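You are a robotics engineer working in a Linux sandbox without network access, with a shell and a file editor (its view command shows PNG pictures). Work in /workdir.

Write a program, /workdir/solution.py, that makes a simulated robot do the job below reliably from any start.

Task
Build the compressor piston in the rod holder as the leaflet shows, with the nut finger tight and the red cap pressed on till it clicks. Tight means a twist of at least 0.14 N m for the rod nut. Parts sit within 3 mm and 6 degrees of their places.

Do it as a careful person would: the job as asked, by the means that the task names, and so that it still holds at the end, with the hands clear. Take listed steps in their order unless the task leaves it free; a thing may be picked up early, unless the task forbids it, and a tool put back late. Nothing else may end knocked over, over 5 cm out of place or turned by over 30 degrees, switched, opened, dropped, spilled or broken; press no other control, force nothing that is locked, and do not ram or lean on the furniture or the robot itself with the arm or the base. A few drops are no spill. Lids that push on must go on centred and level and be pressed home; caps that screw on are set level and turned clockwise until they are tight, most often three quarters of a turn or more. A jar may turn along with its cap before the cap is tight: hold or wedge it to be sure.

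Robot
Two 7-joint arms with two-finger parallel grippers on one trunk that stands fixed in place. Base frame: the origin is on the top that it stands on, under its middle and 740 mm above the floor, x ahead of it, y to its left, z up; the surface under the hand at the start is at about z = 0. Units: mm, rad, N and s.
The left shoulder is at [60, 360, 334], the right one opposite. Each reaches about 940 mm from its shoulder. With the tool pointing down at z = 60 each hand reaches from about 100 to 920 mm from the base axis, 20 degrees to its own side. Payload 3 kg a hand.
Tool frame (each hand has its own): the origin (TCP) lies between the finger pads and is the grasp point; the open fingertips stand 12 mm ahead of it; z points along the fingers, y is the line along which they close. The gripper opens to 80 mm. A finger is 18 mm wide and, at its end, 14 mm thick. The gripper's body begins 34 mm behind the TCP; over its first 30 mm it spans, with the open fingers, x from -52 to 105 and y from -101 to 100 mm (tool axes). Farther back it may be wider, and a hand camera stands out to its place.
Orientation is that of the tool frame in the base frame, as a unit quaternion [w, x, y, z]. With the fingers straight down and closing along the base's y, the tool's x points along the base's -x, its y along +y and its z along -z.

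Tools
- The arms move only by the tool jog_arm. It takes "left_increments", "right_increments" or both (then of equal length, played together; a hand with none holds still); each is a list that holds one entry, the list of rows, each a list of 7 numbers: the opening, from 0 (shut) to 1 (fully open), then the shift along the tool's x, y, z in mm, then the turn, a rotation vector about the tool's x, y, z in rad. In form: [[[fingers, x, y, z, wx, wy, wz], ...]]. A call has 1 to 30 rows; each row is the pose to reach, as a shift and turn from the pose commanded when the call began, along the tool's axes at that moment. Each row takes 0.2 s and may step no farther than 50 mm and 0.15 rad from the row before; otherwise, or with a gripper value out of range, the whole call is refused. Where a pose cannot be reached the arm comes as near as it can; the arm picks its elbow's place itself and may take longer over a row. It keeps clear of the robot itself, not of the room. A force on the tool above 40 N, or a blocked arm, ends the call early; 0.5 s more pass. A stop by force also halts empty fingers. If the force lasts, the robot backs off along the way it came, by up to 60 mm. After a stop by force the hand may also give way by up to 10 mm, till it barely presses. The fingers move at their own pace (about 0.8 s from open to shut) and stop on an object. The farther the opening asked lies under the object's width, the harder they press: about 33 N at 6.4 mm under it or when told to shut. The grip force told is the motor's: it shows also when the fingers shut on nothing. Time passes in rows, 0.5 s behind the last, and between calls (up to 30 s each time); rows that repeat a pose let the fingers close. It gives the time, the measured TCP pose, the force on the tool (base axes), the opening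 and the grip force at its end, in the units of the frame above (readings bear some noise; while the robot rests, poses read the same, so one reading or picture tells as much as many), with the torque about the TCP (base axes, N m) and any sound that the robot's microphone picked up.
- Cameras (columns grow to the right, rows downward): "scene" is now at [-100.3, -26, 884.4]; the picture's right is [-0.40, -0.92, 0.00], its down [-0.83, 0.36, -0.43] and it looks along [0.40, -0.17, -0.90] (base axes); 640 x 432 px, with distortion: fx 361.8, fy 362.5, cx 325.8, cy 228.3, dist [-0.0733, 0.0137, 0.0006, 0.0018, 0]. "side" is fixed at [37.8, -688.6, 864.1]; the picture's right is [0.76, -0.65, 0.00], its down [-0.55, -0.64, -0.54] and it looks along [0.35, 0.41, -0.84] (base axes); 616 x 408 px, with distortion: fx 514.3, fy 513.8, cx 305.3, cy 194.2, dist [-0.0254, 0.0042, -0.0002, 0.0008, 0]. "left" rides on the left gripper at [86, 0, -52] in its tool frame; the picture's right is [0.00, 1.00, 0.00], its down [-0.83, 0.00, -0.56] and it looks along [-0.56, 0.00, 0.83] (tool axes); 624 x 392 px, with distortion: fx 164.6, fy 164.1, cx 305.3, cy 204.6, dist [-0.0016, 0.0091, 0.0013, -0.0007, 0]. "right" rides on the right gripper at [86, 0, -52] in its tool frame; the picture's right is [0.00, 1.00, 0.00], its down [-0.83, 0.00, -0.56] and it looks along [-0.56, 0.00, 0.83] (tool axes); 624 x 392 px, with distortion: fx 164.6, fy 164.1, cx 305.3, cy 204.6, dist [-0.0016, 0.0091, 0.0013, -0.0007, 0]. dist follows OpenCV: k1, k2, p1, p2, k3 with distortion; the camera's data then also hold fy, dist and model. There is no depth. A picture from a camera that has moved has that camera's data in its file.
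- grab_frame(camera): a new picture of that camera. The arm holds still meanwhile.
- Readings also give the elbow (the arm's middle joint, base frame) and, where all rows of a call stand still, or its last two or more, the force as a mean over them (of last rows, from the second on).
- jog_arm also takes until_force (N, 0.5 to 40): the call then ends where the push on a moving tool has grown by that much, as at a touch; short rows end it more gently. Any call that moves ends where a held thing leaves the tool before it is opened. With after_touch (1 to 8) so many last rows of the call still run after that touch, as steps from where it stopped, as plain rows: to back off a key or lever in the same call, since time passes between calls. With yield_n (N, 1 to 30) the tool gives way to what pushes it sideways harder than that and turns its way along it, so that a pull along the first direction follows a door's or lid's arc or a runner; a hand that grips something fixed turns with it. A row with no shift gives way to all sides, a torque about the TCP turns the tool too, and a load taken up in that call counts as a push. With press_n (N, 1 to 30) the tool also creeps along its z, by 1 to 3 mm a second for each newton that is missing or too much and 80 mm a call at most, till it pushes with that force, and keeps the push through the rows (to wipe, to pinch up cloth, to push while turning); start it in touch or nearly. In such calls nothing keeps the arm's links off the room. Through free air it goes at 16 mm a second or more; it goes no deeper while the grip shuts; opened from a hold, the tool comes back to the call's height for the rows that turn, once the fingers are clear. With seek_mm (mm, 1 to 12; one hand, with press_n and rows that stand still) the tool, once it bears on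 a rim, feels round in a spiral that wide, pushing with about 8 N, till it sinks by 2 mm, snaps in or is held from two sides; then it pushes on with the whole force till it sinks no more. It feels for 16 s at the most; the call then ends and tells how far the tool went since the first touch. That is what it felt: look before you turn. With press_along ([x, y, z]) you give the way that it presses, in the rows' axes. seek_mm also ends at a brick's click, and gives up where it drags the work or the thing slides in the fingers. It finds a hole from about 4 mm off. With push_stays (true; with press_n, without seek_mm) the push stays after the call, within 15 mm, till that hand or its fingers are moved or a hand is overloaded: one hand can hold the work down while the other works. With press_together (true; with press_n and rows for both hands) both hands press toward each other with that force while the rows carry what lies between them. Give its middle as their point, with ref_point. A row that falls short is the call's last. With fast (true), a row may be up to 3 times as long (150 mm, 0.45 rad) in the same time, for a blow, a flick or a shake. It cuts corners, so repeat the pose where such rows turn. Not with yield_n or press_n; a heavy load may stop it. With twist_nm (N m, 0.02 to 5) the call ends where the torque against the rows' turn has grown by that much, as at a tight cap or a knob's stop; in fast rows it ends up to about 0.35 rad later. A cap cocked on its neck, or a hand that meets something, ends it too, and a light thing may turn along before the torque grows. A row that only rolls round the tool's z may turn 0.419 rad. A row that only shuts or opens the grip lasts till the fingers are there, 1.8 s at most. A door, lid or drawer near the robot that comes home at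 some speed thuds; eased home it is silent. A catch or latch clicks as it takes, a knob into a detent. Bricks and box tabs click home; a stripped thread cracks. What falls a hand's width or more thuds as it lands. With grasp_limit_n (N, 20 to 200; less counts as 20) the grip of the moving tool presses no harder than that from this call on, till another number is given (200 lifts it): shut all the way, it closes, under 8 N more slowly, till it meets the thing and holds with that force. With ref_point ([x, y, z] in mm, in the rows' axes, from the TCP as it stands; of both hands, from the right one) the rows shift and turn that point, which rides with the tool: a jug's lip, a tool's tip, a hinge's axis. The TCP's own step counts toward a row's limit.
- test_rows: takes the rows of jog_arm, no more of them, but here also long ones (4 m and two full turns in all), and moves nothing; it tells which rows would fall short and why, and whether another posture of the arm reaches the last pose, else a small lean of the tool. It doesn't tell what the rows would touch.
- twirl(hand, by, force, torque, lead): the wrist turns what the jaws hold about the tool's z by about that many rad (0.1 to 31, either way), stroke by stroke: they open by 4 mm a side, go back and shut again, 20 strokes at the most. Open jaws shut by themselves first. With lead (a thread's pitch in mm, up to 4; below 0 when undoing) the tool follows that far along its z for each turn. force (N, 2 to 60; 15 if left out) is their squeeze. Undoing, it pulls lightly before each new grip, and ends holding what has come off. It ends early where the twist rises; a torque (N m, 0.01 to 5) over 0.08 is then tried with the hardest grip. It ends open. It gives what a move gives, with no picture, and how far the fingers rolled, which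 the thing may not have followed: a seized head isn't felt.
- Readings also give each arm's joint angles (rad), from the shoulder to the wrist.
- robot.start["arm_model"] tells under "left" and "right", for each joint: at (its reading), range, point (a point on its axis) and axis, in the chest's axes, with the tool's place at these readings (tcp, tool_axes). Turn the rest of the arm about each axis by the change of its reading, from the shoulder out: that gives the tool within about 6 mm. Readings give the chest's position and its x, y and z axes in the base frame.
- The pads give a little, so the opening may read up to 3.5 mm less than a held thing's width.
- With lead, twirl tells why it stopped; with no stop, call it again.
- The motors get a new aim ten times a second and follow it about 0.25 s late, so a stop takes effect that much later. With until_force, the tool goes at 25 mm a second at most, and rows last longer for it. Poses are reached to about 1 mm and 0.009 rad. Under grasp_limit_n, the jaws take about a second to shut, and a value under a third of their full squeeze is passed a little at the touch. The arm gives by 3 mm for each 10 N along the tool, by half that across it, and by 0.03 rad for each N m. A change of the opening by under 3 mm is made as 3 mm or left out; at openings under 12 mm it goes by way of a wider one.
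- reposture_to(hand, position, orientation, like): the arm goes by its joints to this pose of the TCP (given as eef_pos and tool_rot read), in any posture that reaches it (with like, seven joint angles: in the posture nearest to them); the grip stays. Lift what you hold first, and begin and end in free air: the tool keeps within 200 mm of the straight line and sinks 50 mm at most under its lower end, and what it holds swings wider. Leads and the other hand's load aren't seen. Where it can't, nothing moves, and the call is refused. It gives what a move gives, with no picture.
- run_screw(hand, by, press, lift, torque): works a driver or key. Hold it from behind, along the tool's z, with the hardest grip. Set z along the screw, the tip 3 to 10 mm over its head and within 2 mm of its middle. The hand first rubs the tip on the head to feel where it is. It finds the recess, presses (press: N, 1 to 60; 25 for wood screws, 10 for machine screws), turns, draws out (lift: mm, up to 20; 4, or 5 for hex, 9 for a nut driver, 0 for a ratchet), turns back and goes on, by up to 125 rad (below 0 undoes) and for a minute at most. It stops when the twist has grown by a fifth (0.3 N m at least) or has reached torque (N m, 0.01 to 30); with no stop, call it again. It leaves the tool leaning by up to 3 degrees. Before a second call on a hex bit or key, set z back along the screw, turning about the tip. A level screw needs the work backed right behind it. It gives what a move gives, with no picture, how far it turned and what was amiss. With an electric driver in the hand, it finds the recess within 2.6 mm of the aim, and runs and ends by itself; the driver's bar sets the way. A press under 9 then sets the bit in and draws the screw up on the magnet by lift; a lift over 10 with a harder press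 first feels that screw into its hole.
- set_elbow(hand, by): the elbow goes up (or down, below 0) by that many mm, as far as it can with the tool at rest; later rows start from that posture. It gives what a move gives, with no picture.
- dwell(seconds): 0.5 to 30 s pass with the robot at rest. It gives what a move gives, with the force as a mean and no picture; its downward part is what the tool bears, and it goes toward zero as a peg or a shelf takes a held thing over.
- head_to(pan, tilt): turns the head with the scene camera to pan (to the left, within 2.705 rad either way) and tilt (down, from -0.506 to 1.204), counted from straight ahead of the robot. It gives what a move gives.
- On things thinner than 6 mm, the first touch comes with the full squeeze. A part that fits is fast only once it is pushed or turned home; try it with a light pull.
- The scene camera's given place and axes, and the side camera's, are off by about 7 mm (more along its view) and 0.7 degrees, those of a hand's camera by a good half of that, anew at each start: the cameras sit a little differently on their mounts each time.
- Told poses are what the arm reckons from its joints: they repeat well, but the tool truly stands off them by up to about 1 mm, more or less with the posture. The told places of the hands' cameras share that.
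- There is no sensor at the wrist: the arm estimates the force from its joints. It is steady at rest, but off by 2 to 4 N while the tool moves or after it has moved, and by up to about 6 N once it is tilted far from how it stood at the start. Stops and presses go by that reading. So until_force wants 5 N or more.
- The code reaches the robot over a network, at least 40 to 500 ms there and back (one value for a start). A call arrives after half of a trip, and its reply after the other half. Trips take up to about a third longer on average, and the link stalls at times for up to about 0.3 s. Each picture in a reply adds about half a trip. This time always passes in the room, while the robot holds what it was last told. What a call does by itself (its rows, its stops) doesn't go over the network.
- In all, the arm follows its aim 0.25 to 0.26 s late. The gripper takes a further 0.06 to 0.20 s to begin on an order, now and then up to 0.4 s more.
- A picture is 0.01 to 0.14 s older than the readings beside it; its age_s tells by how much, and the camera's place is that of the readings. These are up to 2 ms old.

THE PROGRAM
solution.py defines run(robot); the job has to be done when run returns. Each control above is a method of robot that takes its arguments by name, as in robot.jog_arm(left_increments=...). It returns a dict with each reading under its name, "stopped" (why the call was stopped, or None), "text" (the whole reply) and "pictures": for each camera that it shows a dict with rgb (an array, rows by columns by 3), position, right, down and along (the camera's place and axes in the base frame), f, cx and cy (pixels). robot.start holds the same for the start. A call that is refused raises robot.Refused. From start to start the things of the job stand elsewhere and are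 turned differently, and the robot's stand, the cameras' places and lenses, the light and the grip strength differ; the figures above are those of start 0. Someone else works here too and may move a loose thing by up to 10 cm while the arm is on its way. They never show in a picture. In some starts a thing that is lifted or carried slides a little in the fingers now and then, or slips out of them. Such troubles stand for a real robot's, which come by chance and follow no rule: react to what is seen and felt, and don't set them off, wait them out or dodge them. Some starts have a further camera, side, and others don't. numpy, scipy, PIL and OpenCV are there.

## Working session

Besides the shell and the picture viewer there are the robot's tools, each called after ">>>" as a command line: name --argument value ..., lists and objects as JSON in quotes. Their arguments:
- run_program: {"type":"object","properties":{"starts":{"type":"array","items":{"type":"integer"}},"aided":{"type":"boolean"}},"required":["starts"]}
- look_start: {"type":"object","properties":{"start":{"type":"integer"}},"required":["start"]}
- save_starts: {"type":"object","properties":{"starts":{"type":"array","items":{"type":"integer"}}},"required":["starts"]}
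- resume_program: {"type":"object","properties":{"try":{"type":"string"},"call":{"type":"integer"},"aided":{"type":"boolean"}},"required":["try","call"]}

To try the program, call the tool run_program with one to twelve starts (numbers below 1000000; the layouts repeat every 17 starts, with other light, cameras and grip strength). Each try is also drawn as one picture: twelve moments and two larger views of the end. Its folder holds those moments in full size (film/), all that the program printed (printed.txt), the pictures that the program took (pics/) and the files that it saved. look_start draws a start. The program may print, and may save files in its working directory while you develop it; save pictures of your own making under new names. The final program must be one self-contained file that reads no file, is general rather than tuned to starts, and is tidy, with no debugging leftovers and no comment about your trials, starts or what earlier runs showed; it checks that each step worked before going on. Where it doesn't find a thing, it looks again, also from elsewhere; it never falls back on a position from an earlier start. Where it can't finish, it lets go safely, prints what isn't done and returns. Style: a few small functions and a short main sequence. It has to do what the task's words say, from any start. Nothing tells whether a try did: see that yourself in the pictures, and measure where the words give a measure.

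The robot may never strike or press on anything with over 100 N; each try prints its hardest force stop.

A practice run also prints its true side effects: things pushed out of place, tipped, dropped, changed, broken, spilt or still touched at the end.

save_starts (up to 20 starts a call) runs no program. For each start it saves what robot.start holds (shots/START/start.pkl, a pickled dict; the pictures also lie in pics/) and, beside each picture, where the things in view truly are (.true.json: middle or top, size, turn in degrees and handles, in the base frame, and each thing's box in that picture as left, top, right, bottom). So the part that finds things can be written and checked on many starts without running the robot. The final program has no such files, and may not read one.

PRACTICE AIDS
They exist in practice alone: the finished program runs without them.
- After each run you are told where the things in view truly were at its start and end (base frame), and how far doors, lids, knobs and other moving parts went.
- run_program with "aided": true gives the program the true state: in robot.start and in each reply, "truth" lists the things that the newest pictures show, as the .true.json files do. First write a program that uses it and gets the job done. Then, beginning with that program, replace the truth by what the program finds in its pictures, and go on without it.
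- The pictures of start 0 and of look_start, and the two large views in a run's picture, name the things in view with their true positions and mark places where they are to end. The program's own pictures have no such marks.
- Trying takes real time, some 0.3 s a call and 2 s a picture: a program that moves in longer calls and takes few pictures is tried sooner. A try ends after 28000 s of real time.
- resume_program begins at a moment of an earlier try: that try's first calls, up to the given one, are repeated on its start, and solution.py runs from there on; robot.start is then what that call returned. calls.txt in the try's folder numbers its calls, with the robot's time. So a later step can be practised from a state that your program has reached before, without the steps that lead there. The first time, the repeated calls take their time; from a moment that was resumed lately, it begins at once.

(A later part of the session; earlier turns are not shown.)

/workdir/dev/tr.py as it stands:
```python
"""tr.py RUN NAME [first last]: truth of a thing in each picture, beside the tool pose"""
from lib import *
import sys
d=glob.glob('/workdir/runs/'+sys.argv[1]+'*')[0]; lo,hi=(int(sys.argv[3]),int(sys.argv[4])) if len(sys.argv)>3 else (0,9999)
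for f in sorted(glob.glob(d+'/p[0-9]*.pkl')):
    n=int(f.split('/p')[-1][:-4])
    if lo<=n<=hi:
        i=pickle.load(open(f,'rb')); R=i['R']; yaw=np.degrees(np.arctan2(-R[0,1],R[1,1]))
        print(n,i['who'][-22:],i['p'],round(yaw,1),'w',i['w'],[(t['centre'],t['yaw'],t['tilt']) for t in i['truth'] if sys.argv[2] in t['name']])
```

```bash
cd /workdir; grep -n -B3 -A6 "pat -7.56" runs/041_start141/log.txt | cut -c1-170; dev/mkres 041_start140 161 1
```

```text
548-459 jog_arm r build_in/build_in/is_seated/approach/go t 900.0 p [361.2, -179.8, 255.0] w 48.6 F [0.9, 0.2, -0.2] q [0.25, -0.04, 0.21, 2.31, 0.14, 1.58, 0.14]   
549-460 jog_arm r build_in/build_in/is_seated/touch_down t 904.6 p [360.5, -179.8, 161.3] w 48.6 F [2.1, -0.5, -1.2] q [0.26, 0.13, 0.21, 2.38, 0.12, 1.34, 0.15] {'until_
550-461 jog_arm r build_in/build_in/is_seated/touch_down t 908.4 p [361.6, -179.5, 147.4] w 48.6 F [3.4, -0.2, -1.7] q [0.26, 0.17, 0.21, 2.38, 0.11, 1.3, 0.15] {'until_f
551:  pat -7.56 None thudthud
552-462 jog_arm r build_in/build_in/is_seated/leave/rise/go t 910.0 p [361.6, -178.8, 254.7] w 48.6 F [2.6, 1.2, -2.1] q [0.25, -0.03, 0.21, 2.31, 0.13, 1.58, 0.15]   
553-464 jog_arm r build_in/build_in/deliver/_dropping_pick/pick/claim/search/overview/view/approach/go t 913.1 p [442.8, -46.0, 351.7] w 0.0 F [1.3, 0.3, -0.2] q [0.32, 0
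554-465 PIC build_in/build_in/deliver/_dropping_pick/pick/claim/search/overview/view/look
555-467 jog_arm r build_in/build_in/deliver/_dropping_pick/pick/claim/search/overview/view/approach/go t 916.7 p [442.4, -255.9, 350.9] w 0.0 F [2.6, -0.6, -1.1] q [0.14,
556-468 PIC build_in/build_in/deliver/_dropping_pick/pick/claim/search/overview/view/look
557-470 jog_arm r build_in/build_in/deliver/_dropping_pick/pick/claim/search/overview/view/approach/go t 920.4 p [442.8, -466.4, 351.3] w 0.0 F [0.7, 2.1, -2.1] q [-0.06,
1348 solution.py
```

>>> resume_program --try "041_start140" --call 161 --aided true

```text
start 140: the program ran to its end; ended at 720 s after 225 calls; force stops 0; side effects: none; picture: runs/042_start140/film.png
truly, at the start (base frame, mm): piston rod middle [505.0, 419.0, 103.0], turned -102.0 degrees; bottom plate middle [381.0, 336.0, 10.0], turned -83.0 degrees; rider band middle [259.0, -97.0, 6.0], turned -91.0 degrees; ring carrier middle [289.0, 313.0, 7.0], turned -95.0 degrees; scraper ring middle [396.0, 20.0, 4.0], turned -100.0 degrees; ring carrier middle [245.0, 399.0, 7.0], turned -95.0 degrees; sealing ring middle [201.0, 202.0, 4.0], turned -64.0 degrees; ring carrier middle [182.0, 544.0, 7.0], turned -114.0 degrees; sealing ring middle [211.0, 30.0, 4.0], turned -124.0 degrees; band carrier middle [400.0, 453.0, 9.0], turned -88.0 degrees; rider band middle [368.0, -97.0, 6.0], turned -88.0 degrees; dowel pin middle [494.0, 370.0, 21.0], turned -102.0 degrees; dowel pin middle [488.0, 341.0, 21.0], turned -102.0 degrees; top plate middle [298.0, 500.0, 5.0], turned -121.0 degrees; rod washer middle [481.0, 310.0, 20.0], turned -102.0 degrees; rod nut middle [330.0, 117.0, 6.0], turned -101.0 degrees
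truly, at the end (base frame, mm): piston rod middle [360.0, 220.0, 103.0], turned -90.0 degrees; bottom plate middle [360.0, 220.0, 90.0], turned -128.0 degrees; rider band middle [259.0, -97.0, 6.0], turned -91.0 degrees; ring carrier middle [390.0, 1.0, 15.0], turned -151.0 degrees; scraper ring middle [396.0, 21.0, 4.0], turned -100.0 degrees; ring carrier middle [245.0, 399.0, 7.0], turned -95.0 degrees; sealing ring middle [201.0, 202.0, 4.0], turned -64.0 degrees; ring carrier middle [360.0, 220.0, 107.0], turned 166.0 degrees; sealing ring middle [211.0, 30.0, 4.0], turned -124.0 degrees; band carrier middle [400.0, 453.0, 9.0], turned -88.0 degrees; rider band middle [360.0, 220.0, 94.0], turned 17.0 degrees; dowel pin middle [494.0, 371.0, 21.0], turned -102.0 degrees; dowel pin middle [488.0, 341.0, 21.0], turned -102.0 degrees; top plate middle [298.0, 500.0, 5.0], turned -121.0 degrees; rod washer middle [481.0, 310.0, 20.0], turned -102.0 degrees; rod nut middle [330.0, 117.0, 6.0], turned -101.0 degrees
ring carrier: it is not where it was
ring carrier: the arm stopped: stopped in row 5 (left hand): the held thing left the tool; the commanded pose is now the measured one
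done
robot time 720.2 calls 225 cpu 79
```

```bash
cd /workdir; dev/lg 042_start140; grep -n "move_aside" runs/042_start140/log.txt | cut -c1-220
```

```text
fixtures [0.86, 0.76, 0.61] [360.0, 220.0, 0.0, -1.54, 0.0] [492.0, 370.0, 0.0, -1.78, 0.0] [486.0, -66.0, 0.0, -1.71, 0.0]
rack [504.5, 419.8, 0.0, -1.79, 0.0] 0.49 292.13 [482.01, 318.14, 0.0, 1.36, 0.0] 0.28 -23.11
STEP ring carrier 0 100
  search ring carrier [[368.0, 296.0], [182.0, 544.0], [246.0, 400.0]] 1
  inspect ring carrier [182.0, 544.0] [181.16, 544.16, 0.0, 6.16, 0.0] 0.56 118.28
  spot ring carrier [171.53, 539.62, 0.0, 6.16, 0.0] 0.07 10.64
TROUBLE it is not where it was
  search ring carrier [[368.0, 296.0], [148.0, 492.0], [396.0, 460.0], [234.0, 396.0], [148.0, 492.0], [370.0, 298.0], [244.0, 400.0]] 6
  inspect ring carrier [368, 296] [367.02, 296.33, 18.48, 4.75, 2.88] 0.53 61.54
  grasp left Hold(leans=(0, 0.25, 0.5, -0.25, -0.45), point=(-2, 0, 5), height=2.5, opening=74, width=None) [-1.79, -0.45, 2.95]
  width 52.9
  aside left [340.0, -62.65, 54.67, -1.57, 1.5] 2.95
  search ring carrier [[342.0, 0.0], [150.0, 492.0], [678.0, 264.0], [384.0, 442.0], [150.0, 492.0], [340.0, -2.0], [246.0, 400.0]] 4
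  inspect ring carrier [342, 0] [343.11, -1.37, 13.5, 4.2, 3.14] 0.59 77.63
  grasp right Hold(leans=(0, 0.25, 0.5, -0.25, -0.45), point=(-2, 0, 5), height=2.5, opening=74, width=None) [3.42, -0.45, 2.69]
  width 52.9
  aside right [340.0, -62.81, 55.28, -1.57, 1.5] 2.69
  search ring carrier [[338.0, -86.0], [148.0, 492.0], [338.0, -86.0], [150.0, 492.0], [244.0, 400.0]] 2
  inspect ring carrier [338, -86] [338.96, -85.38, 0.0, 4.16, 0.0] 0.62 144.6
  spot ring carrier [339.0, -85.62, 0.0, 4.16, 0.0] 0.65 0.24
  grasp left Hold(leans=(0.72, 0.82, 0.9), point=(-8, 0, 11), height=8, opening=66, width=40.8) [0.79, 0.72, 0.72]
  spot ring carrier [339.12, -85.82, 0.0, 4.16, 0.0] 0.57 0.23
  width 41.2
TROUBLE the arm stopped: the held thing left the tool
  search ring carrier [[148.0, 492.0], [390.0, 0.0], [396.0, 460.0], [234.0, 396.0], [150.0, 492.0], [244.0, 398.0]] 5
  inspect ring carrier [148, 492] [147.81, 491.58, 0.0, 6.14, 0.0] 0.57 123.57
  spot ring carrier [147.52, 491.05, 0.0, 6.14, 0.0] 0.53 0.6
  grasp left Hold(leans=(0.72, 0.82, 0.9), point=(-8, 0, 11), height=8, opening=66, width=40.8) [1.05, 0.72, 0.72]
  spot ring carrier [147.82, 491.07, 0.0, 6.14, 0.0] 0.48 0.3
  width 41.2
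  held [-0.25, -0.31, -1.18, 0.0, 0.0] 0.56
  lower [0.0, 0.0, 0.0, 0.0, 0.0] [0.59, -0.1, 0.36] F
  pat -0.06 F
106:66 jog_arm l build_in/deliver/move_aside/approach/leave/go t 431.5 p [504.6, 267.6, 254.6] w 52.9 F [-1.5, 1.5, -0.6] q [0.5, -0.14, -0.44, 2.44, 0.48, 0.96, -2.02]   
107:68 jog_arm l build_in/deliver/move_aside/approach/go t 437.9 p [421.4, 27.9, 355.1] w 52.9 F [4.5, 1.4, -0.1] q [0.73, 0.24, 0.28, 1.76, -0.57, 1.9, -0.59]   
108:69 jog_arm l build_in/deliver/move_aside/approach/go t 441.1 p [339.8, -62.8, 99.1] w 52.9 F [2.1, 0.6, 0.9] q [1.09, 1.19, 0.18, 1.08, -0.61, 2.35, -0.31]   
110:70 jog_arm l build_in/deliver/move_aside/touch_down t 445.9 p [340.0, -63.6, 53.3] w 52.9 F [3.3, 0.9, 2.7] q [1.1, 1.32, 0.16, 0.96, -0.61, 2.33, -0.32] {'until_force': 8}  
111:71 jog_arm l build_in/deliver/move_aside/rise/go t 447.0 p [340.0, -62.6, 55.1] w 52.9 F [3.7, 0.8, 0.3] q [1.1, 1.31, 0.16, 0.97, -0.61, 2.33, -0.32]   
112:72 jog_arm l build_in/deliver/move_aside/let_go/grip t 448.0 p [339.9, -62.6, 55.0] w 74.1 F [2.7, 0.9, 0.5] q [1.1, 1.31, 0.16, 0.97, -0.61, 2.33, -0.31]   
113:73 jog_arm l build_in/deliver/move_aside/let_go/leave/go t 450.7 p [339.9, -62.1, 354.7] w 74.1 F [3.7, 1.6, 1.1] q [1.09, 0.77, 0.19, 1.18, -0.75, 2.62, -0.56]   
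171:121 jog_arm r build_in/deliver/move_aside/approach/leave/go t 526.2 p [343.7, -1.7, 255.3] w 52.9 F [-0.2, 0.1, -1.9] q [0.8, 0.05, 0.01, 2.18, 0.23, 1.31, -2.71]   
178:128 jog_arm r build_in/deliver/move_aside/approach/go_home t 531.8 p [343.5, -1.6, 399.9] w 52.9 F [-0.3, 0.0, -2.4] q [0.78, -0.07, 0.02, 1.94, 0.22, 1.66, -2.64]   
179:129 reposture_to r build_in/deliver/move_aside/approach/go_home t 535.9 p [499.0, -271.1, 425.1] w 52.9 F [-1.1, 0.7, -1.6] q [0.17, -0.35, 0.03, 2.2, 0.01, 1.3, -0.21] {'like': [0.2, -0.35, 0.0, 2.2, 0.0, 1.3, -0.2]
180:131 jog_arm r build_in/deliver/move_aside/approach/go t 541.3 p [417.1, -130.9, 323.0] w 52.9 F [0.1, 0.4, -0.4] q [0.14, -0.09, 0.1, 2.28, 0.74, 1.56, 0.77]   
181:132 jog_arm r build_in/deliver/move_aside/approach/go t 544.6 p [339.1, -62.3, 100.6] w 52.9 F [0.0, 0.6, 0.8] q [0.25, 0.44, 0.08, 2.7, 1.9, 1.46, 0.0]   
183:133 jog_arm r build_in/deliver/move_aside/touch_down t 549.4 p [339.6, -62.3, 54.7] w 52.9 F [-0.2, 1.8, 1.5] q [0.25, 0.61, 0.07, 2.61, 1.88, 1.48, -0.08] {'until_force': 8}  
184:134 jog_arm r build_in/deliver/move_aside/rise/go t 550.4 p [339.7, -62.4, 55.9] w 52.9 F [-0.3, 1.5, 1.0] q [0.25, 0.61, 0.07, 2.61, 1.88, 1.48, -0.08]   
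185:135 jog_arm r build_in/deliver/move_aside/let_go/grip t 551.7 p [339.7, -62.4, 55.8] w 74.1 F [-0.3, 1.6, 1.6] q [0.25, 0.61, 0.07, 2.61, 1.88, 1.48, -0.08]   
186:136 jog_arm r build_in/deliver/move_aside/let_go/leave/go t 553.7 p [339.2, -63.1, 255.4] w 74.1 F [-0.3, 1.8, 0.9] q [0.25, -0.2, 0.13, 2.89, 1.89, 1.36, 0.44]   
```

```bash
cd /workdir; dev/mkres 041_start138 80 1
```

```text
1348 solution.py
```

>>> resume_program --try "041_start138" --call 80 --aided true

```text
start 138: the program ran to its end; ended at 391 s after 138 calls; force stops 0; side effects: none; picture: runs/043_start138/film.png
truly, at the start (base frame, mm): piston rod middle [523.0, 451.0, 103.0], turned -66.0 degrees; bottom plate middle [380.0, 328.0, 10.0], turned -102.0 degrees; rider band middle [206.0, -77.0, 6.0], turned -112.0 degrees; ring carrier middle [241.0, 226.0, 7.0], turned -102.0 degrees; scraper ring middle [326.0, -24.0, 4.0], turned -79.0 degrees; ring carrier middle [176.0, 441.0, 7.0], turned -83.0 degrees; sealing ring middle [284.0, 139.0, 4.0], turned -86.0 degrees; ring carrier middle [222.0, 529.0, 7.0], turned -73.0 degrees; sealing ring middle [153.0, 35.0, 4.0], turned -103.0 degrees; band carrier middle [358.0, 406.0, 9.0], turned -82.0 degrees; rider band middle [354.0, -129.0, 6.0], turned -109.0 degrees; dowel pin middle [543.0, 405.0, 21.0], turned -66.0 degrees; dowel pin middle [555.0, 378.0, 21.0], turned -66.0 degrees; top plate middle [337.0, 564.0, 5.0], turned -111.0 degrees; rod washer middle [569.0, 348.0, 20.0], turned -66.0 degrees; rod nut middle [344.0, 64.0, 6.0], turned -81.0 degrees
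truly, at the end (base frame, mm): piston rod middle [360.0, 220.0, 103.0], turned -92.0 degrees; bottom plate middle [380.0, 328.0, 10.0], turned -102.0 degrees; rider band middle [206.0, -77.0, 6.0], turned -112.0 degrees; ring carrier middle [241.0, 226.0, 7.0], turned -102.0 degrees; scraper ring middle [326.0, -24.0, 4.0], turned -79.0 degrees; ring carrier middle [176.0, 441.0, 7.0], turned -83.0 degrees; sealing ring middle [284.0, 139.0, 4.0], turned -86.0 degrees; ring carrier middle [213.0, 533.0, 7.0], turned -66.0 degrees; sealing ring middle [153.0, 35.0, 4.0], turned -103.0 degrees; band carrier middle [270.0, 526.0, 9.0], turned -80.0 degrees; rider band middle [354.0, -129.0, 6.0], turned -109.0 degrees; dowel pin middle [544.0, 405.0, 21.0], turned -66.0 degrees; dowel pin middle [556.0, 378.0, 21.0], turned -66.0 degrees; top plate middle [337.0, 564.0, 5.0], turned -111.0 degrees; rod washer middle [568.0, 349.0, 20.0], turned -66.0 degrees; rod nut middle [344.0, 64.0, 6.0], turned -81.0 degrees
done
robot time 390.6 calls 138 cpu 40
```

```bash
cd /workdir; dev/lg 043_start138; dev/mkres 041_start141 462 1
```

```text
fixtures [0.86, 0.71, 0.69] [360.0, 220.0, 0.0, -1.54, 0.0] [544.0, 406.0, 0.0, -1.14, 0.0] [484.0, -26.0, 0.0, -1.41, 0.0]
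rack [523.23, 452.9, 0.0, -1.16, 0.0] 0.45 238.72 [565.0, 358.16, 0.0, 1.99, 0.0] 0.24 -91.78
STEP rod 0 10
  search rod [[342.0, 350.0], [523.23, 452.9]] 1
  inspect rod [342, 350] [378.47, 381.54, 29.9, 3.75, 1.73] 0.61 0.61
  grasp right Hold(leans=(0, 0.25, 0.5, -0.25, -0.45), point=(-2, 0, 5), height=100, opening=36, width=None) [1.13, -0.25, 1.51]
  width 11.5
  aside right [400.0, 22.0, 14.85, 0.0, -0.25] -0.25
  search rod [[268.0, 528.0], [408.0, 22.0], [230.0, 228.0], [523.23, 452.9]] 3
  inspect rod [408, 22] [498.98, 24.42, 19.7, 3.16, 1.64] 0.65 0.65
  grasp left Hold(leans=(1.6, 1.4, 1.25), point=(0, 0, 4), height=100, opening=44, width=11.5) [0.02, -0.04, 1.6]
  width 11.3
  lower [0.0, 0.0, 0.0, 0.0, 0.0] [0.97, -0.56, 16.02] F
  lower [-1.5, 2.6, 0.0, 0.0, 0.0] [-0.03, 0.64, 17.72] F
  lower [1.5, -2.6, 0.0, 0.0, 0.0] [-0.43, 0.24, -5.88] None
  spot rod [523.58, 451.72, 10.0, -1.16, 0.0] 0.49 1.23
  grasp left Hold(leans=(0,), point=(0, 0, 0), height=156, opening=44, width=11.5) [1.05, -0.0, -0.0]
  spot rod [523.96, 452.01, 10.0, -1.16, 0.0] 0.48 0.49
  width 11.5
  gauge -0.2
  held [0.48, 0.13, 0.51, 0.0, 0.0] 0.42
  lower [0.0, 0.0, 0.0, 0.0, 0.0] [0.95, -0.28, 32.7] F
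  lower [1.8, 0.0, 0.0, 0.0, 0.0] [-0.65, 0.62, 32.4] F
  lower [0.9, 1.56, 0.0, 0.0, 0.0] [0.45, -0.14, 32.4] F
  lower [-0.9, 1.56, 0.0, 0.0, 0.0] [-0.55, -0.44, 34.0] F
  lower [-1.8, 0.0, 0.0, 0.0, 0.0] [-0.15, -0.18, 33.8] F
  lower [-0.9, -1.56, 0.0, 0.0, 0.0] [0.45, -0.12, 33.7] F
  lower [0.9, -1.56, 0.0, 0.0, 0.0] [-0.55, 0.38, 32.5] F
  spin 0.15 [0.49, 0.06, 32.5]
  spin -0.0 [0.45, 0.02, 32.4]
  spin -0.15 [0.3, -0.23, 32.2]
  spin -0.3 [-0.65, -0.09, 31.8]
  spin -0.45 [-0.11, 0.04, 31.4]
  spin -0.6 [0.61, -0.12, 30.8]
  spin -0.75 [-0.07, -0.1, 30.2]
  spin -0.9 [-0.66, 0.23, 23.5]
  lower [0.0, 0.0, 0.0, 0.0, 0.0] [0.14, -0.27, -0.7] F
  pat 0.5 F
1348 solution.py
```

>>> resume_program --try "041_start141" --call 462 --aided true

```text
start 141: the program ran to its end; ended at 2264 s after 542 calls; force stops 0; side effects: none; picture: runs/044_start141/film.png
truly, at the start (base frame, mm): piston rod middle [518.0, 31.0, 103.0], turned -98.0 degrees; bottom plate middle [218.0, -186.0, 10.0], turned -116.0 degrees; rider band middle [234.0, -510.0, 6.0], turned -72.0 degrees; ring carrier middle [186.0, -47.0, 7.0], turned -87.0 degrees; scraper ring middle [335.0, -392.0, 4.0], turned -62.0 degrees; ring carrier middle [248.0, 27.0, 7.0], turned -96.0 degrees; sealing ring middle [215.0, -302.0, 4.0], turned -79.0 degrees; ring carrier middle [213.0, 122.0, 7.0], turned -97.0 degrees; sealing ring middle [213.0, -426.0, 4.0], turned -96.0 degrees; band carrier middle [324.0, 33.0, 9.0], turned -100.0 degrees; rider band middle [414.0, -497.0, 6.0], turned -123.0 degrees; dowel pin middle [512.0, -19.0, 21.0], turned -98.0 degrees; dowel pin middle [508.0, -48.0, 21.0], turned -98.0 degrees; top plate middle [407.0, 136.0, 5.0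], turned -114.0 degrees; rod washer middle [504.0, -80.0, 20.0], turned -98.0 degrees; rod nut middle [388.0, -272.0, 6.0], turned -89.0 degrees
truly, at the end (base frame, mm): piston rod middle [360.0, -180.0, 103.0], turned -90.0 degrees; bottom plate middle [360.0, -180.0, 90.0], turned -146.0 degrees; rider band middle [234.0, -510.0, 6.0], turned -72.0 degrees; ring carrier middle [360.0, -180.0, 107.0], turned -88.0 degrees; scraper ring middle [360.0, -179.0, 109.0], turned -75.0 degrees; ring carrier middle [360.0, -180.0, 120.0], turned -126.0 degrees; sealing ring middle [361.0, -180.0, 123.0], turned -65.0 degrees; ring carrier middle [360.0, -180.0, 134.0], turned -97.0 degrees; sealing ring middle [452.0, -220.0, 4.0], turned 6.0 degrees; band carrier middle [324.0, 33.0, 9.0], turned -100.0 degrees; rider band middle [361.0, -180.0, 94.0], turned 42.0 degrees; dowel pin middle [508.0, -48.0, 21.0], turned -97.0 degrees; top plate middle [407.0, 136.0, 5.0], turned -114.0 degrees; rod washer middle [504.0, -80.0, 20.0], turned -97.0 degrees; rod nut middle [388.0, -272.0, 6.0], turned -89.0 degrees; thread cap middle [347.0, -278.0, 7.0], turned -126.0 degrees
sealing ring: neither hand could take it where it lay
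sealing ring: neither hand could take it where it lay
sealing ring: neither hand could take it where it lay
sealing ring: neither hand could take it where it lay
sealing ring: neither hand could take it where it lay
sealing ring: neither hand could take it where it lay
sealing ring: neither hand could take it where it lay
sealing ring: neither hand could take it where it lay
sealing ring: neither hand could take it where it lay
sealing ring: neither hand could take it where it lay
Stopped the sealing ring could not be seated
robot time 2263.9 calls 542 cpu 467
```

```bash
cd /workdir; dev/lg 044_start141; grep -n "push_out" runs/044_start141/log.txt | cut -c1-220
```

```text
fixtures [0.84, 0.75, 0.58] [360.0, -180.0, 0.0, -1.54, 0.0] [512.0, -20.0, 0.0, -1.7, 0.0] [496.0, -374.0, 0.0, -1.65, 0.0]
rack [518.94, 31.1, 0.0, -1.71, 0.0] 0.49 297.06 [505.09, -71.96, 0.0, 1.44, 0.0] 0.27 -49.27
STEP sealing ring 0 132
  search sealing ring [[460, -220], [366, -142], [452, -220]] 2
  inspect sealing ring [460, -220] [451.86, -218.9, 0.0, 4.41, 0.0] 0.49 72.36
TROUBLE neither hand could take it where it lay
  search sealing ring [[458, -220], [452, -220]] 1
  inspect sealing ring [458, -220] [451.99, -218.9, 0.0, 3.55, 0.0] 0.49 71.21
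TROUBLE neither hand could take it where it lay
  search sealing ring [[460, -222], [366, -132], [452, -220]] 2
  inspect sealing ring [366, -132] [347.18, -149.08, 26.95, 4.75, 1.3] 0.05 -67.5
  inspect sealing ring [460, -222] [451.97, -218.97, 0.0, 2.83, 0.0] 0.49 70.94
TROUBLE neither hand could take it where it lay
  search sealing ring [[460, -220], [364, -140], [452, -220]] 2
  inspect sealing ring [364, -140] [359.0, -146.63, 27.58, 4.71, 1.4] 0.1 -66.04
  inspect sealing ring [460, -220] [451.88, -218.86, 0.0, 4.32, 0.0] 0.5 74.44
TROUBLE neither hand could take it where it lay
  search sealing ring [[456, -220], [450, -220]] 1
  inspect sealing ring [450, -220] [451.93, -219.26, 0.0, 2.9, 0.0] 0.51 77.2
TROUBLE neither hand could take it where it lay
  search sealing ring [[460, -222], [366, -130], [640, -152], [452, -220]] 3
  inspect sealing ring [640, -152] [649.07, -158.44, 25.85, 4.65, 1.18] 0.12 -61.12
  inspect sealing ring [366, -130] [362.12, -131.88, 28.0, 5.1, 1.57] 0.09 -61.92
  inspect sealing ring [460, -222] [451.97, -219.04, 0.0, 5.38, 0.0] 0.5 73.39
TROUBLE neither hand could take it where it lay
  search sealing ring [[460, -220], [362, -142], [452, -220]] 2
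  inspect sealing ring [362, -142] [355.38, -142.54, 14.06, 5.1, 0.53] 0.1 -74.85
  inspect sealing ring [460, -220] [452.0, -218.81, 0.0, 0.29, 0.0] 0.49 71.37
TROUBLE neither hand could take it where it lay
  search sealing ring [[458, -220], [450, -220]] 1
  inspect sealing ring [450, -220] [451.99, -219.13, 0.0, 2.29, 0.0] 0.51 80.13
TROUBLE neither hand could take it where it lay
  search sealing ring [[366, -132], [460, -222], [452, -220]] 2
  inspect sealing ring [366, -132] [366.25, -158.99, 26.97, 4.73, 1.3] 0.08 -75.47
  inspect sealing ring [460, -222] [452.02, -218.84, 0.0, 1.45, 0.0] 0.5 73.43
TROUBLE neither hand could take it where it lay
  search sealing ring [[460, -220], [366, -142], [452, -220]] 2
  inspect sealing ring [366, -142] [353.58, -146.59, 27.19, 4.63, 1.33] 0.07 -62.73
  inspect sealing ring [460, -220] [451.88, -218.81, 0.0, 2.03, 0.0] 0.5 74.85
TROUBLE neither hand could take it where it lay
59:36 jog_arm r build_in/deliver/pick/reach_for/push_out/approach/go_home t 990.7 p [498.2, -270.9, 424.6] w 79.8 F [-1.3, -1.1, -0.4] q [0.17, -0.35, 0.03, 2.2, 0.01, 1.3, -0.21]   
60:37 reposture_to r build_in/deliver/pick/reach_for/push_out/approach/go_home t 991.7 p [498.2, -270.9, 424.6] w 79.8 F [-1.2, -1.4, -0.4] q [0.17, -0.35, 0.03, 2.2, 0.01, 1.3, -0.21] {'like': [0.2, -0.35, 0.0, 2.2, 0.0
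61:39 jog_arm r build_in/deliver/pick/reach_for/push_out/work_with/park/approach/go t 1006.5 p [297.5, -730.5, 429.9] w 79.8 F [0.5, -0.5, 0.1] q [-0.39, -0.44, -0.51, 2.21, -0.22, 1.33, -0.01]   
62:40 jog_arm l build_in/deliver/pick/reach_for/push_out/approach/go_home t 1015.2 p [297.8, 729.8, 429.8] w 80.1 F [0.6, -1.2, -1.4] q [-0.4, -0.44, -0.51, 2.21, -0.21, 1.33, -0.02]   
63:41 reposture_to l build_in/deliver/pick/reach_for/push_out/approach/go_home t 1017.2 p [498.3, 270.2, 424.9] w 80.1 F [0.0, -1.6, -2.0] q [0.17, -0.35, 0.03, 2.2, 0.01, 1.3, -0.2] {'like': [0.2, -0.35, 0.0, 2.2, 0.0, 
106:81 jog_arm r build_in/deliver/pick/reach_for/push_out/approach/go_home t 1114.5 p [497.5, -271.7, 424.9] w 80.1 F [0.7, 1.0, -0.6] q [0.17, -0.35, 0.03, 2.2, 0.01, 1.3, -0.21]   
107:82 reposture_to r build_in/deliver/pick/reach_for/push_out/approach/go_home t 1115.5 p [497.5, -271.7, 424.9] w 80.1 F [0.6, 1.1, -0.5] q [0.17, -0.35, 0.03, 2.2, 0.01, 1.3, -0.21] {'like': [0.2, -0.35, 0.0, 2.2, 0.0
108:84 jog_arm r build_in/deliver/pick/reach_for/push_out/work_with/park/approach/go t 1128.8 p [298.7, -730.7, 429.0] w 80.1 F [1.4, -1.5, -1.1] q [-0.4, -0.44, -0.51, 2.21, -0.21, 1.33, -0.02]   
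109:85 jog_arm l build_in/deliver/pick/reach_for/push_out/approach/go_home t 1138.3 p [298.5, 731.1, 427.1] w 80.1 F [1.0, -1.8, -1.2] q [-0.39, -0.43, -0.52, 2.21, -0.21, 1.33, -0.02]   
110:86 reposture_to l build_in/deliver/pick/reach_for/push_out/approach/go_home t 1140.2 p [498.5, 270.0, 424.7] w 80.1 F [-1.6, 0.0, -1.4] q [0.18, -0.35, 0.02, 2.2, 0.0, 1.3, -0.2] {'like': [0.2, -0.35, 0.0, 2.2, 0.0, 
161:136 jog_arm r build_in/deliver/pick/reach_for/push_out/approach/go_home t 1252.7 p [499.1, -271.1, 425.0] w 80.1 F [-0.1, -0.4, 0.4] q [0.17, -0.35, 0.02, 2.2, 0.01, 1.3, -0.2]   
162:137 reposture_to r build_in/deliver/pick/reach_for/push_out/approach/go_home t 1253.6 p [499.1, -271.1, 425.0] w 80.1 F [-0.1, -0.4, 0.2] q [0.17, -0.35, 0.02, 2.2, 0.01, 1.3, -0.2] {'like': [0.2, -0.35, 0.0, 2.2, 0.
163:139 jog_arm r build_in/deliver/pick/reach_for/push_out/work_with/park/approach/go t 1267.7 p [297.9, -730.6, 428.7] w 80.1 F [-0.6, 0.4, 0.2] q [-0.39, -0.44, -0.51, 2.21, -0.22, 1.33, -0.01]   
164:140 jog_arm l build_in/deliver/pick/reach_for/push_out/approach/go_home t 1276.0 p [297.6, 729.3, 433.4] w 80.1 F [-1.0, -2.1, -0.9] q [-0.39, -0.45, -0.51, 2.2, -0.22, 1.34, -0.01]   
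165:141 reposture_to l build_in/deliver/pick/reach_for/push_out/approach/go_home t 1278.0 p [498.3, 269.9, 424.6] w 80.1 F [1.2, -1.5, -1.5] q [0.18, -0.35, 0.02, 2.2, 0.0, 1.31, -0.2] {'like': [0.2, -0.35, 0.0, 2.2, 0.0
216:191 jog_arm r build_in/deliver/pick/reach_for/push_out/approach/go_home t 1399.1 p [497.9, -271.4, 425.1] w 79.8 F [1.5, 0.7, -0.7] q [0.17, -0.35, 0.03, 2.2, 0.01, 1.3, -0.21]   
217:192 reposture_to r build_in/deliver/pick/reach_for/push_out/approach/go_home t 1400.1 p [497.9, -271.4, 425.0] w 79.8 F [1.5, 0.7, -0.8] q [0.17, -0.35, 0.03, 2.2, 0.01, 1.3, -0.21] {'like': [0.2, -0.35, 0.0, 2.2, 0.
218:194 jog_arm r build_in/deliver/pick/reach_for/push_out/work_with/park/approach/go t 1413.9 p [298.4, -730.2, 427.0] w 79.8 F [0.4, -1.1, -1.0] q [-0.4, -0.44, -0.51, 2.22, -0.21, 1.32, -0.02]   
219:195 jog_arm l build_in/deliver/pick/reach_for/push_out/approach/go_home t 1420.5 p [297.8, 730.1, 431.5] w 80.1 F [0.4, -1.8, -1.2] q [-0.39, -0.44, -0.51, 2.21, -0.22, 1.34, -0.01]   
220:196 reposture_to l build_in/deliver/pick/reach_for/push_out/approach/go_home t 1422.5 p [497.8, 270.3, 425.2] w 80.1 F [0.8, -1.8, -0.8] q [0.18, -0.35, 0.02, 2.2, 0.0, 1.3, -0.2] {'like': [0.2, -0.35, 0.0, 2.2, 0.0,
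269:242 jog_arm r build_in/deliver/pick/reach_for/push_out/approach/go_home t 1542.0 p [498.3, -270.5, 424.6] w 79.8 F [1.2, 0.1, -0.3] q [0.18, -0.35, 0.02, 2.2, 0.01, 1.3, -0.2]   
270:243 reposture_to r build_in/deliver/pick/reach_for/push_out/approach/go_home t 1543.0 p [498.5, -271.5, 424.5] w 79.8 F [0.1, 0.2, 0.1] q [0.18, -0.35, 0.02, 2.2, 0.01, 1.3, -0.2] {'like': [0.2, -0.35, 0.0, 2.2, 0.0,
271:245 jog_arm r build_in/deliver/pick/reach_for/push_out/work_with/park/approach/go t 1556.2 p [298.8, -730.0, 430.8] w 79.8 F [2.4, 2.4, 0.5] q [-0.42, -0.44, -0.49, 2.21, -0.21, 1.33, -0.02]   
272:246 jog_arm l build_in/deliver/pick/reach_for/push_out/approach/go_home t 1563.2 p [298.0, 730.4, 429.2] w 80.1 F [1.6, -0.9, -0.7] q [-0.41, -0.44, -0.5, 2.21, -0.2, 1.32, -0.02]   
273:247 reposture_to l build_in/deliver/pick/reach_for/push_out/approach/go_home t 1565.1 p [498.6, 270.1, 424.9] w 80.1 F [1.4, -1.4, -1.2] q [0.16, -0.35, 0.04, 2.2, 0.01, 1.31, -0.21] {'like': [0.2, -0.35, 0.0, 2.2, 0
345:320 jog_arm r build_in/deliver/pick/reach_for/push_out/approach/go_home t 1720.5 p [497.8, -270.9, 425.3] w 79.8 F [0.6, -1.2, -1.3] q [0.17, -0.35, 0.03, 2.2, 0.0, 1.3, -0.2]   
346:321 reposture_to r build_in/deliver/pick/reach_for/push_out/approach/go_home t 1721.5 p [497.9, -271.1, 424.1] w 79.8 F [1.0, -1.1, -1.3] q [0.17, -0.35, 0.02, 2.2, 0.01, 1.3, -0.21] {'like': [0.2, -0.35, 0.0, 2.2, 0
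347:323 jog_arm r build_in/deliver/pick/reach_for/push_out/work_with/park/approach/go t 1731.3 p [298.6, -730.6, 431.6] w 79.8 F [0.1, 1.1, -0.2] q [-0.39, -0.44, -0.51, 2.21, -0.22, 1.33, -0.01]   
348:324 jog_arm l build_in/deliver/pick/reach_for/push_out/approach/go_home t 1736.5 p [297.3, 730.4, 428.3] w 80.1 F [1.6, -0.8, -1.2] q [-0.4, -0.44, -0.51, 2.21, -0.22, 1.33, -0.01]   
349:325 reposture_to l build_in/deliver/pick/reach_for/push_out/approach/go_home t 1738.4 p [497.6, 269.9, 424.9] w 80.1 F [0.0, -0.9, -1.1] q [0.17, -0.35, 0.03, 2.2, 0.0, 1.3, -0.2] {'like': [0.2, -0.35, 0.0, 2.2, 0.0,
400:375 jog_arm r build_in/deliver/pick/reach_for/push_out/approach/go_home t 1838.1 p [498.4, -271.3, 424.6] w 80.1 F [0.4, 0.6, 0.4] q [0.17, -0.35, 0.03, 2.2, 0.0, 1.3, -0.21]   
401:376 reposture_to r build_in/deliver/pick/reach_for/push_out/approach/go_home t 1839.0 p [498.4, -271.4, 424.6] w 80.1 F [0.4, 0.5, 0.3] q [0.17, -0.35, 0.03, 2.2, 0.0, 1.3, -0.21] {'like': [0.2, -0.35, 0.0, 2.2, 0.0,
402:378 jog_arm r build_in/deliver/pick/reach_for/push_out/work_with/park/approach/go t 1849.0 p [297.1, -729.9, 427.7] w 80.1 F [1.0, -1.0, 0.8] q [-0.39, -0.44, -0.51, 2.21, -0.21, 1.33, -0.02]   
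403:379 jog_arm l build_in/deliver/pick/reach_for/push_out/approach/go_home t 1854.2 p [297.2, 729.9, 429.4] w 80.1 F [1.1, -0.5, -1.2] q [-0.4, -0.44, -0.51, 2.21, -0.22, 1.33, -0.01]   
404:380 reposture_to l build_in/deliver/pick/reach_for/push_out/approach/go_home t 1856.9 p [498.7, 271.8, 424.9] w 80.1 F [0.4, -0.4, -1.7] q [0.17, -0.35, 0.02, 2.2, 0.01, 1.3, -0.21] {'like': [0.2, -0.35, 0.0, 2.2, 0.
453:426 jog_arm r build_in/deliver/pick/reach_for/push_out/approach/go_home t 1965.5 p [498.2, -270.7, 424.4] w 80.1 F [1.8, 0.0, -2.2] q [0.17, -0.35, 0.03, 2.2, 0.01, 1.3, -0.21]   
454:427 reposture_to r build_in/deliver/pick/reach_for/push_out/approach/go_home t 1966.4 p [498.2, -270.8, 424.4] w 80.1 F [2.0, 0.0, -2.1] q [0.17, -0.35, 0.03, 2.2, 0.01, 1.3, -0.21] {'like': [0.2, -0.35, 0.0, 2.2, 0.
455:429 jog_arm r build_in/deliver/pick/reach_for/push_out/work_with/park/approach/go t 1978.5 p [297.2, -730.6, 429.7] w 80.1 F [0.2, -0.7, -0.2] q [-0.4, -0.44, -0.51, 2.21, -0.22, 1.33, -0.01]   
456:430 jog_arm l build_in/deliver/pick/reach_for/push_out/approach/go_home t 1985.6 p [297.5, 730.4, 428.3] w 80.1 F [1.6, -1.5, -0.3] q [-0.39, -0.44, -0.51, 2.21, -0.22, 1.33, -0.01]   
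457:431 reposture_to l build_in/deliver/pick/reach_for/push_out/approach/go_home t 1988.3 p [498.1, 272.9, 425.2] w 80.1 F [1.3, -1.1, -1.4] q [0.18, -0.35, 0.02, 2.2, 0.01, 1.3, -0.21] {'like': [0.2, -0.35, 0.0, 2.2, 0.
508:481 jog_arm r build_in/deliver/pick/reach_for/push_out/approach/go_home t 2098.0 p [498.2, -270.9, 425.1] w 79.4 F [1.1, 0.3, -1.8] q [0.17, -0.35, 0.03, 2.2, 0.0, 1.3, -0.2]   
509:482 reposture_to r build_in/deliver/pick/reach_for/push_out/approach/go_home t 2099.0 p [498.3, -271.0, 424.9] w 79.4 F [1.3, -0.2, -0.5] q [0.17, -0.35, 0.03, 2.2, 0.01, 1.3, -0.21] {'like': [0.2, -0.35, 0.0, 2.2, 0
510:484 jog_arm r build_in/deliver/pick/reach_for/push_out/work_with/park/approach/go t 2111.7 p [298.3, -730.9, 431.0] w 79.4 F [2.0, -0.5, 0.5] q [-0.39, -0.44, -0.51, 2.21, -0.22, 1.32, -0.01]   
511:485 jog_arm l build_in/deliver/pick/reach_for/push_out/approach/go_home t 2118.8 p [298.1, 730.6, 429.9] w 80.1 F [1.9, -1.0, -1.3] q [-0.4, -0.44, -0.51, 2.21, -0.22, 1.33, -0.01]   
512:486 reposture_to l build_in/deliver/pick/reach_for/push_out/approach/go_home t 2120.7 p [498.4, 269.8, 424.8] w 80.1 F [1.1, -0.2, -0.1] q [0.18, -0.35, 0.03, 2.2, 0.0, 1.31, -0.2] {'like': [0.2, -0.35, 0.0, 2.2, 0.0
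563:536 jog_arm r build_in/deliver/pick/reach_for/push_out/approach/go_home t 2232.9 p [498.3, -270.9, 424.8] w 80.1 F [2.9, -0.9, 0.1] q [0.17, -0.35, 0.02, 2.2, 0.0, 1.3, -0.21]   
564:537 reposture_to r build_in/deliver/pick/reach_for/push_out/approach/go_home t 2233.8 p [498.2, -271.0, 424.9] w 80.1 F [3.0, -0.9, 0.0] q [0.17, -0.35, 0.02, 2.2, 0.0, 1.3, -0.21] {'like': [0.2, -0.35, 0.0, 2.2, 0.0
565:539 jog_arm r build_in/deliver/pick/reach_for/push_out/work_with/park/approach/go t 2247.0 p [296.1, -730.1, 428.7] w 80.1 F [0.2, -1.8, -2.7] q [-0.4, -0.44, -0.51, 2.21, -0.22, 1.33, -0.0]   
566:540 jog_arm l build_in/deliver/pick/reach_for/push_out/approach/go_home t 2254.6 p [299.0, 731.0, 430.5] w 80.1 F [1.7, -1.1, -1.2] q [-0.39, -0.44, -0.51, 2.21, -0.22, 1.33, -0.01]   
567:541 reposture_to l build_in/deliver/pick/reach_for/push_out/approach/go_home t 2256.6 p [498.4, 270.4, 425.1] w 80.1 F [1.1, -1.6, -1.6] q [0.18, -0.35, 0.02, 2.2, 0.0, 1.3, -0.2] {'like': [0.2, -0.35, 0.0, 2.2, 0.0,
```

```bash
cd /workdir; dev/py dev/tr.py 043_start138 "band carrier" 1 80 | head -20; grep -nE "^(2[0-9]|3[0-9]|4[0-9]) " runs/043_start138/log.txt | cut -c1-170
```

```text
3 rch/overview/view/look [401.8 432.3 351.9] 0.1 w 0.0 [([357.0, 408.0, 9.0], -83.0, 0)]
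6 rch/overview/view/look [402.7 221.8 351.4] 0.1 w 0.0 [([357.0, 408.0, 9.0], -83.0, 0)]
9 rch/overview/view/look [403.6  11.7 351.9] 0.1 w 0.0 [([357.0, 408.0, 9.0], -83.0, 0)]
12 arch/inspect/view/look [269.9 395.4 236.4] 0.2 w 0.0 [([357.0, 408.0, 9.0], -83.0, 0)]
16 arch/inspect/view/look [521.  431.4 235.9] 0.1 w 0.0 [([357.0, 408.0, 9.0], -83.0, 0)]
20 arch/inspect/view/look [384.4 490.9 236.7] 0.2 w 0.0 [([357.0, 408.0, 9.0], -83.0, 0)]
48 rch/overview/view/look [362.7 502.2 351. ] -0.0 w 0.0 [([270.0, 526.0, 9.0], -80.0, 0)]
51 rch/overview/view/look [362.4 292.3 351.5] 0.1 w 0.0 [([270.0, 526.0, 9.0], -80.0, 0)]
54 rch/overview/view/look [363.2  81.7 352. ] 0.0 w 0.0 [([270.0, 526.0, 9.0], -80.0, 0)]
59 arch/inspect/view/look [514.9 -66.7 236.7] -119.7 w 0.0 [([270.0, 526.0, 9.0], -80.0, 0)]
63 arch/inspect/view/look [ 269.2 -124.7  235.3] -120.1 w 0.0 [([270.0, 526.0, 9.0], -80.0, 0)]
67 arch/inspect/view/look [ 410.  -170.9  236.7] -120.1 w 0.0 [([270.0, 526.0, 9.0], -80.0, 0)]
51:20 PIC build_in/deliver/pick/claim/search/inspect/view/look
53:21 jog_arm l build_in/deliver/pick/reach_for/approach/leave/rise/go t 176.3 p [384.3, 490.1, 255.2] w 44.4 F [0.0, -0.1, -0.2] q [-0.48, -0.3, 0.15, 2.57, -0.08, 1.21,
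54:22 jog_arm l build_in/deliver/pick/reach_for/approach/go_home t 177.9 p [385.2, 489.8, 399.9] w 44.4 F [-1.5, -0.7, -1.4] q [-0.46, -0.44, 0.12, 2.3, -0.07, 1.6, -0.35
55:23 reposture_to l build_in/deliver/pick/reach_for/approach/go_home t 179.7 p [498.2, 270.8, 425.0] w 44.4 F [-1.1, 0.6, -2.5] q [0.2, -0.35, 0.0, 2.2, -0.0, 1.3, -0.2]
56:25 jog_arm l build_in/deliver/pick/reach_for/work_with/park/approach/go t 183.8 p [298.8, 730.9, 428.2] w 44.4 F [-1.6, 0.6, -0.9] q [-0.4, -0.44, -0.51, 2.21, -0.21, 
57:26 jog_arm r build_in/deliver/pick/reach_for/approach/go_home t 185.8 p [297.6, -730.1, 428.7] w 35.6 F [0.0, 0.8, 1.2] q [-0.02, -0.58, -0.79, 2.2, -0.4, 1.39, 0.95] 
58:27 reposture_to r build_in/deliver/pick/reach_for/approach/go_home t 188.2 p [498.6, -270.7, 424.8] w 35.6 F [0.7, -0.2, 0.7] q [0.2, -0.35, 0.0, 2.2, 0.0, 1.3, -0.2] 
59:29 jog_arm r build_in/deliver/pick/reach_for/approach/go t 192.5 p [440.5, 161.9, 374.7] w 35.6 F [1.1, 0.2, 0.9] q [0.58, 0.19, 0.4, 1.78, -0.1, 1.02, 0.09]   
60:30 jog_arm r build_in/deliver/pick/reach_for/approach/go t 196.0 p [297.4, 325.6, 61.3] w 35.6 F [0.2, 1.4, 0.7] q [0.97, 0.85, 0.29, 1.64, -0.5, 0.47, 0.44]   
62:31 jog_arm r build_in/deliver/pick/go t 197.0 p [297.4, 325.6, 61.3] w 35.6 F [0.1, 1.2, 0.8] q [0.97, 0.85, 0.29, 1.64, -0.5, 0.47, 0.44]   
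63:32 jog_arm r build_in/deliver/pick/touch_down t 199.9 p [297.1, 325.2, 19.1] w 35.6 F [0.7, 0.6, 1.6] q [1.0, 0.94, 0.25, 1.6, -0.52, 0.42, 0.45] {'until_force': 10}  
64:33 jog_arm r build_in/deliver/pick/go t 200.9 p [297.0, 325.2, 18.1] w 35.6 F [0.9, 0.6, 1.4] q [1.0, 0.94, 0.25, 1.6, -0.52, 0.42, 0.45]   
65:34 jog_arm r build_in/deliver/pick/grip t 201.9 p [297.5, 325.2, 19.0] w 11.5 F [1.9, 0.0, 1.1] q [0.99, 0.94, 0.26, 1.59, -0.51, 0.42, 0.44]   
67:35 jog_arm r build_in/deliver/pick/go t 203.6 p [297.4, 325.2, 60.7] w 11.5 F [1.1, 0.6, -2.7] q [0.97, 0.85, 0.29, 1.64, -0.49, 0.47, 0.43]   
68:36 jog_arm r build_in/deliver/move_aside/approach/leave/go t 206.2 p [297.8, 325.5, 355.6] w 11.5 F [0.0, 0.2, -2.4] q [0.87, 0.44, 0.46, 1.52, -0.27, 0.99, 0.26]   
69:38 jog_arm r build_in/deliver/move_aside/approach/go t 213.9 p [398.9, 21.9, 59.3] w 11.5 F [0.3, 1.1, -0.3] q [0.87, 0.4, -0.06, 2.39, -0.72, 0.23, 1.51]   
71:39 jog_arm r build_in/deliver/move_aside/touch_down t 218.1 p [399.2, 22.7, 19.3] w 11.5 F [0.8, 1.0, -0.3] q [0.92, 0.52, -0.13, 2.34, -0.78, 0.16, 1.58] {'until_forc
72:40 jog_arm r build_in/deliver/move_aside/rise/go t 219.0 p [400.3, 22.1, 20.8] w 11.5 F [0.8, 1.4, -1.6] q [0.93, 0.52, -0.14, 2.34, -0.8, 0.15, 1.6]   
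73:41 jog_arm r build_in/deliver/move_aside/let_go/grip t 220.0 p [400.3, 22.2, 20.9] w 35.4 F [0.6, 1.2, 0.7] q [0.93, 0.52, -0.14, 2.34, -0.8, 0.15, 1.6]   
74:42 jog_arm r build_in/deliver/move_aside/let_go/leave/go t 222.4 p [493.0, 126.7, 254.8] w 35.4 F [-0.3, 0.0, 0.1] q [0.74, 0.32, 0.15, 1.9, -0.33, 0.8, 1.09]   
75:44 jog_arm r build_in/deliver/pick/claim/search/overview/work_with/park/approach/go t 226.7 p [606.5, -386.9, 391.9] w 35.4 F [0.9, 1.6, 1.0] q [0.2, -0.11, -0.23, 2.0
76:45 jog_arm r build_in/deliver/pick/claim/search/overview/work_with/park/approach/go t 230.9 p [295.7, -730.4, 430.3] w 35.4 F [0.3, 0.3, 1.1] q [-0.23, -0.5, -0.65, 2.
77:47 jog_arm l build_in/deliver/pick/claim/search/overview/view/approach/go t 233.8 p [362.7, 502.2, 351.0] w 0.0 F [-1.4, 0.5, -1.2] q [-0.12, -0.48, -0.22, 2.45, -0.2,
78:48 PIC build_in/deliver/pick/claim/search/overview/view/look
```

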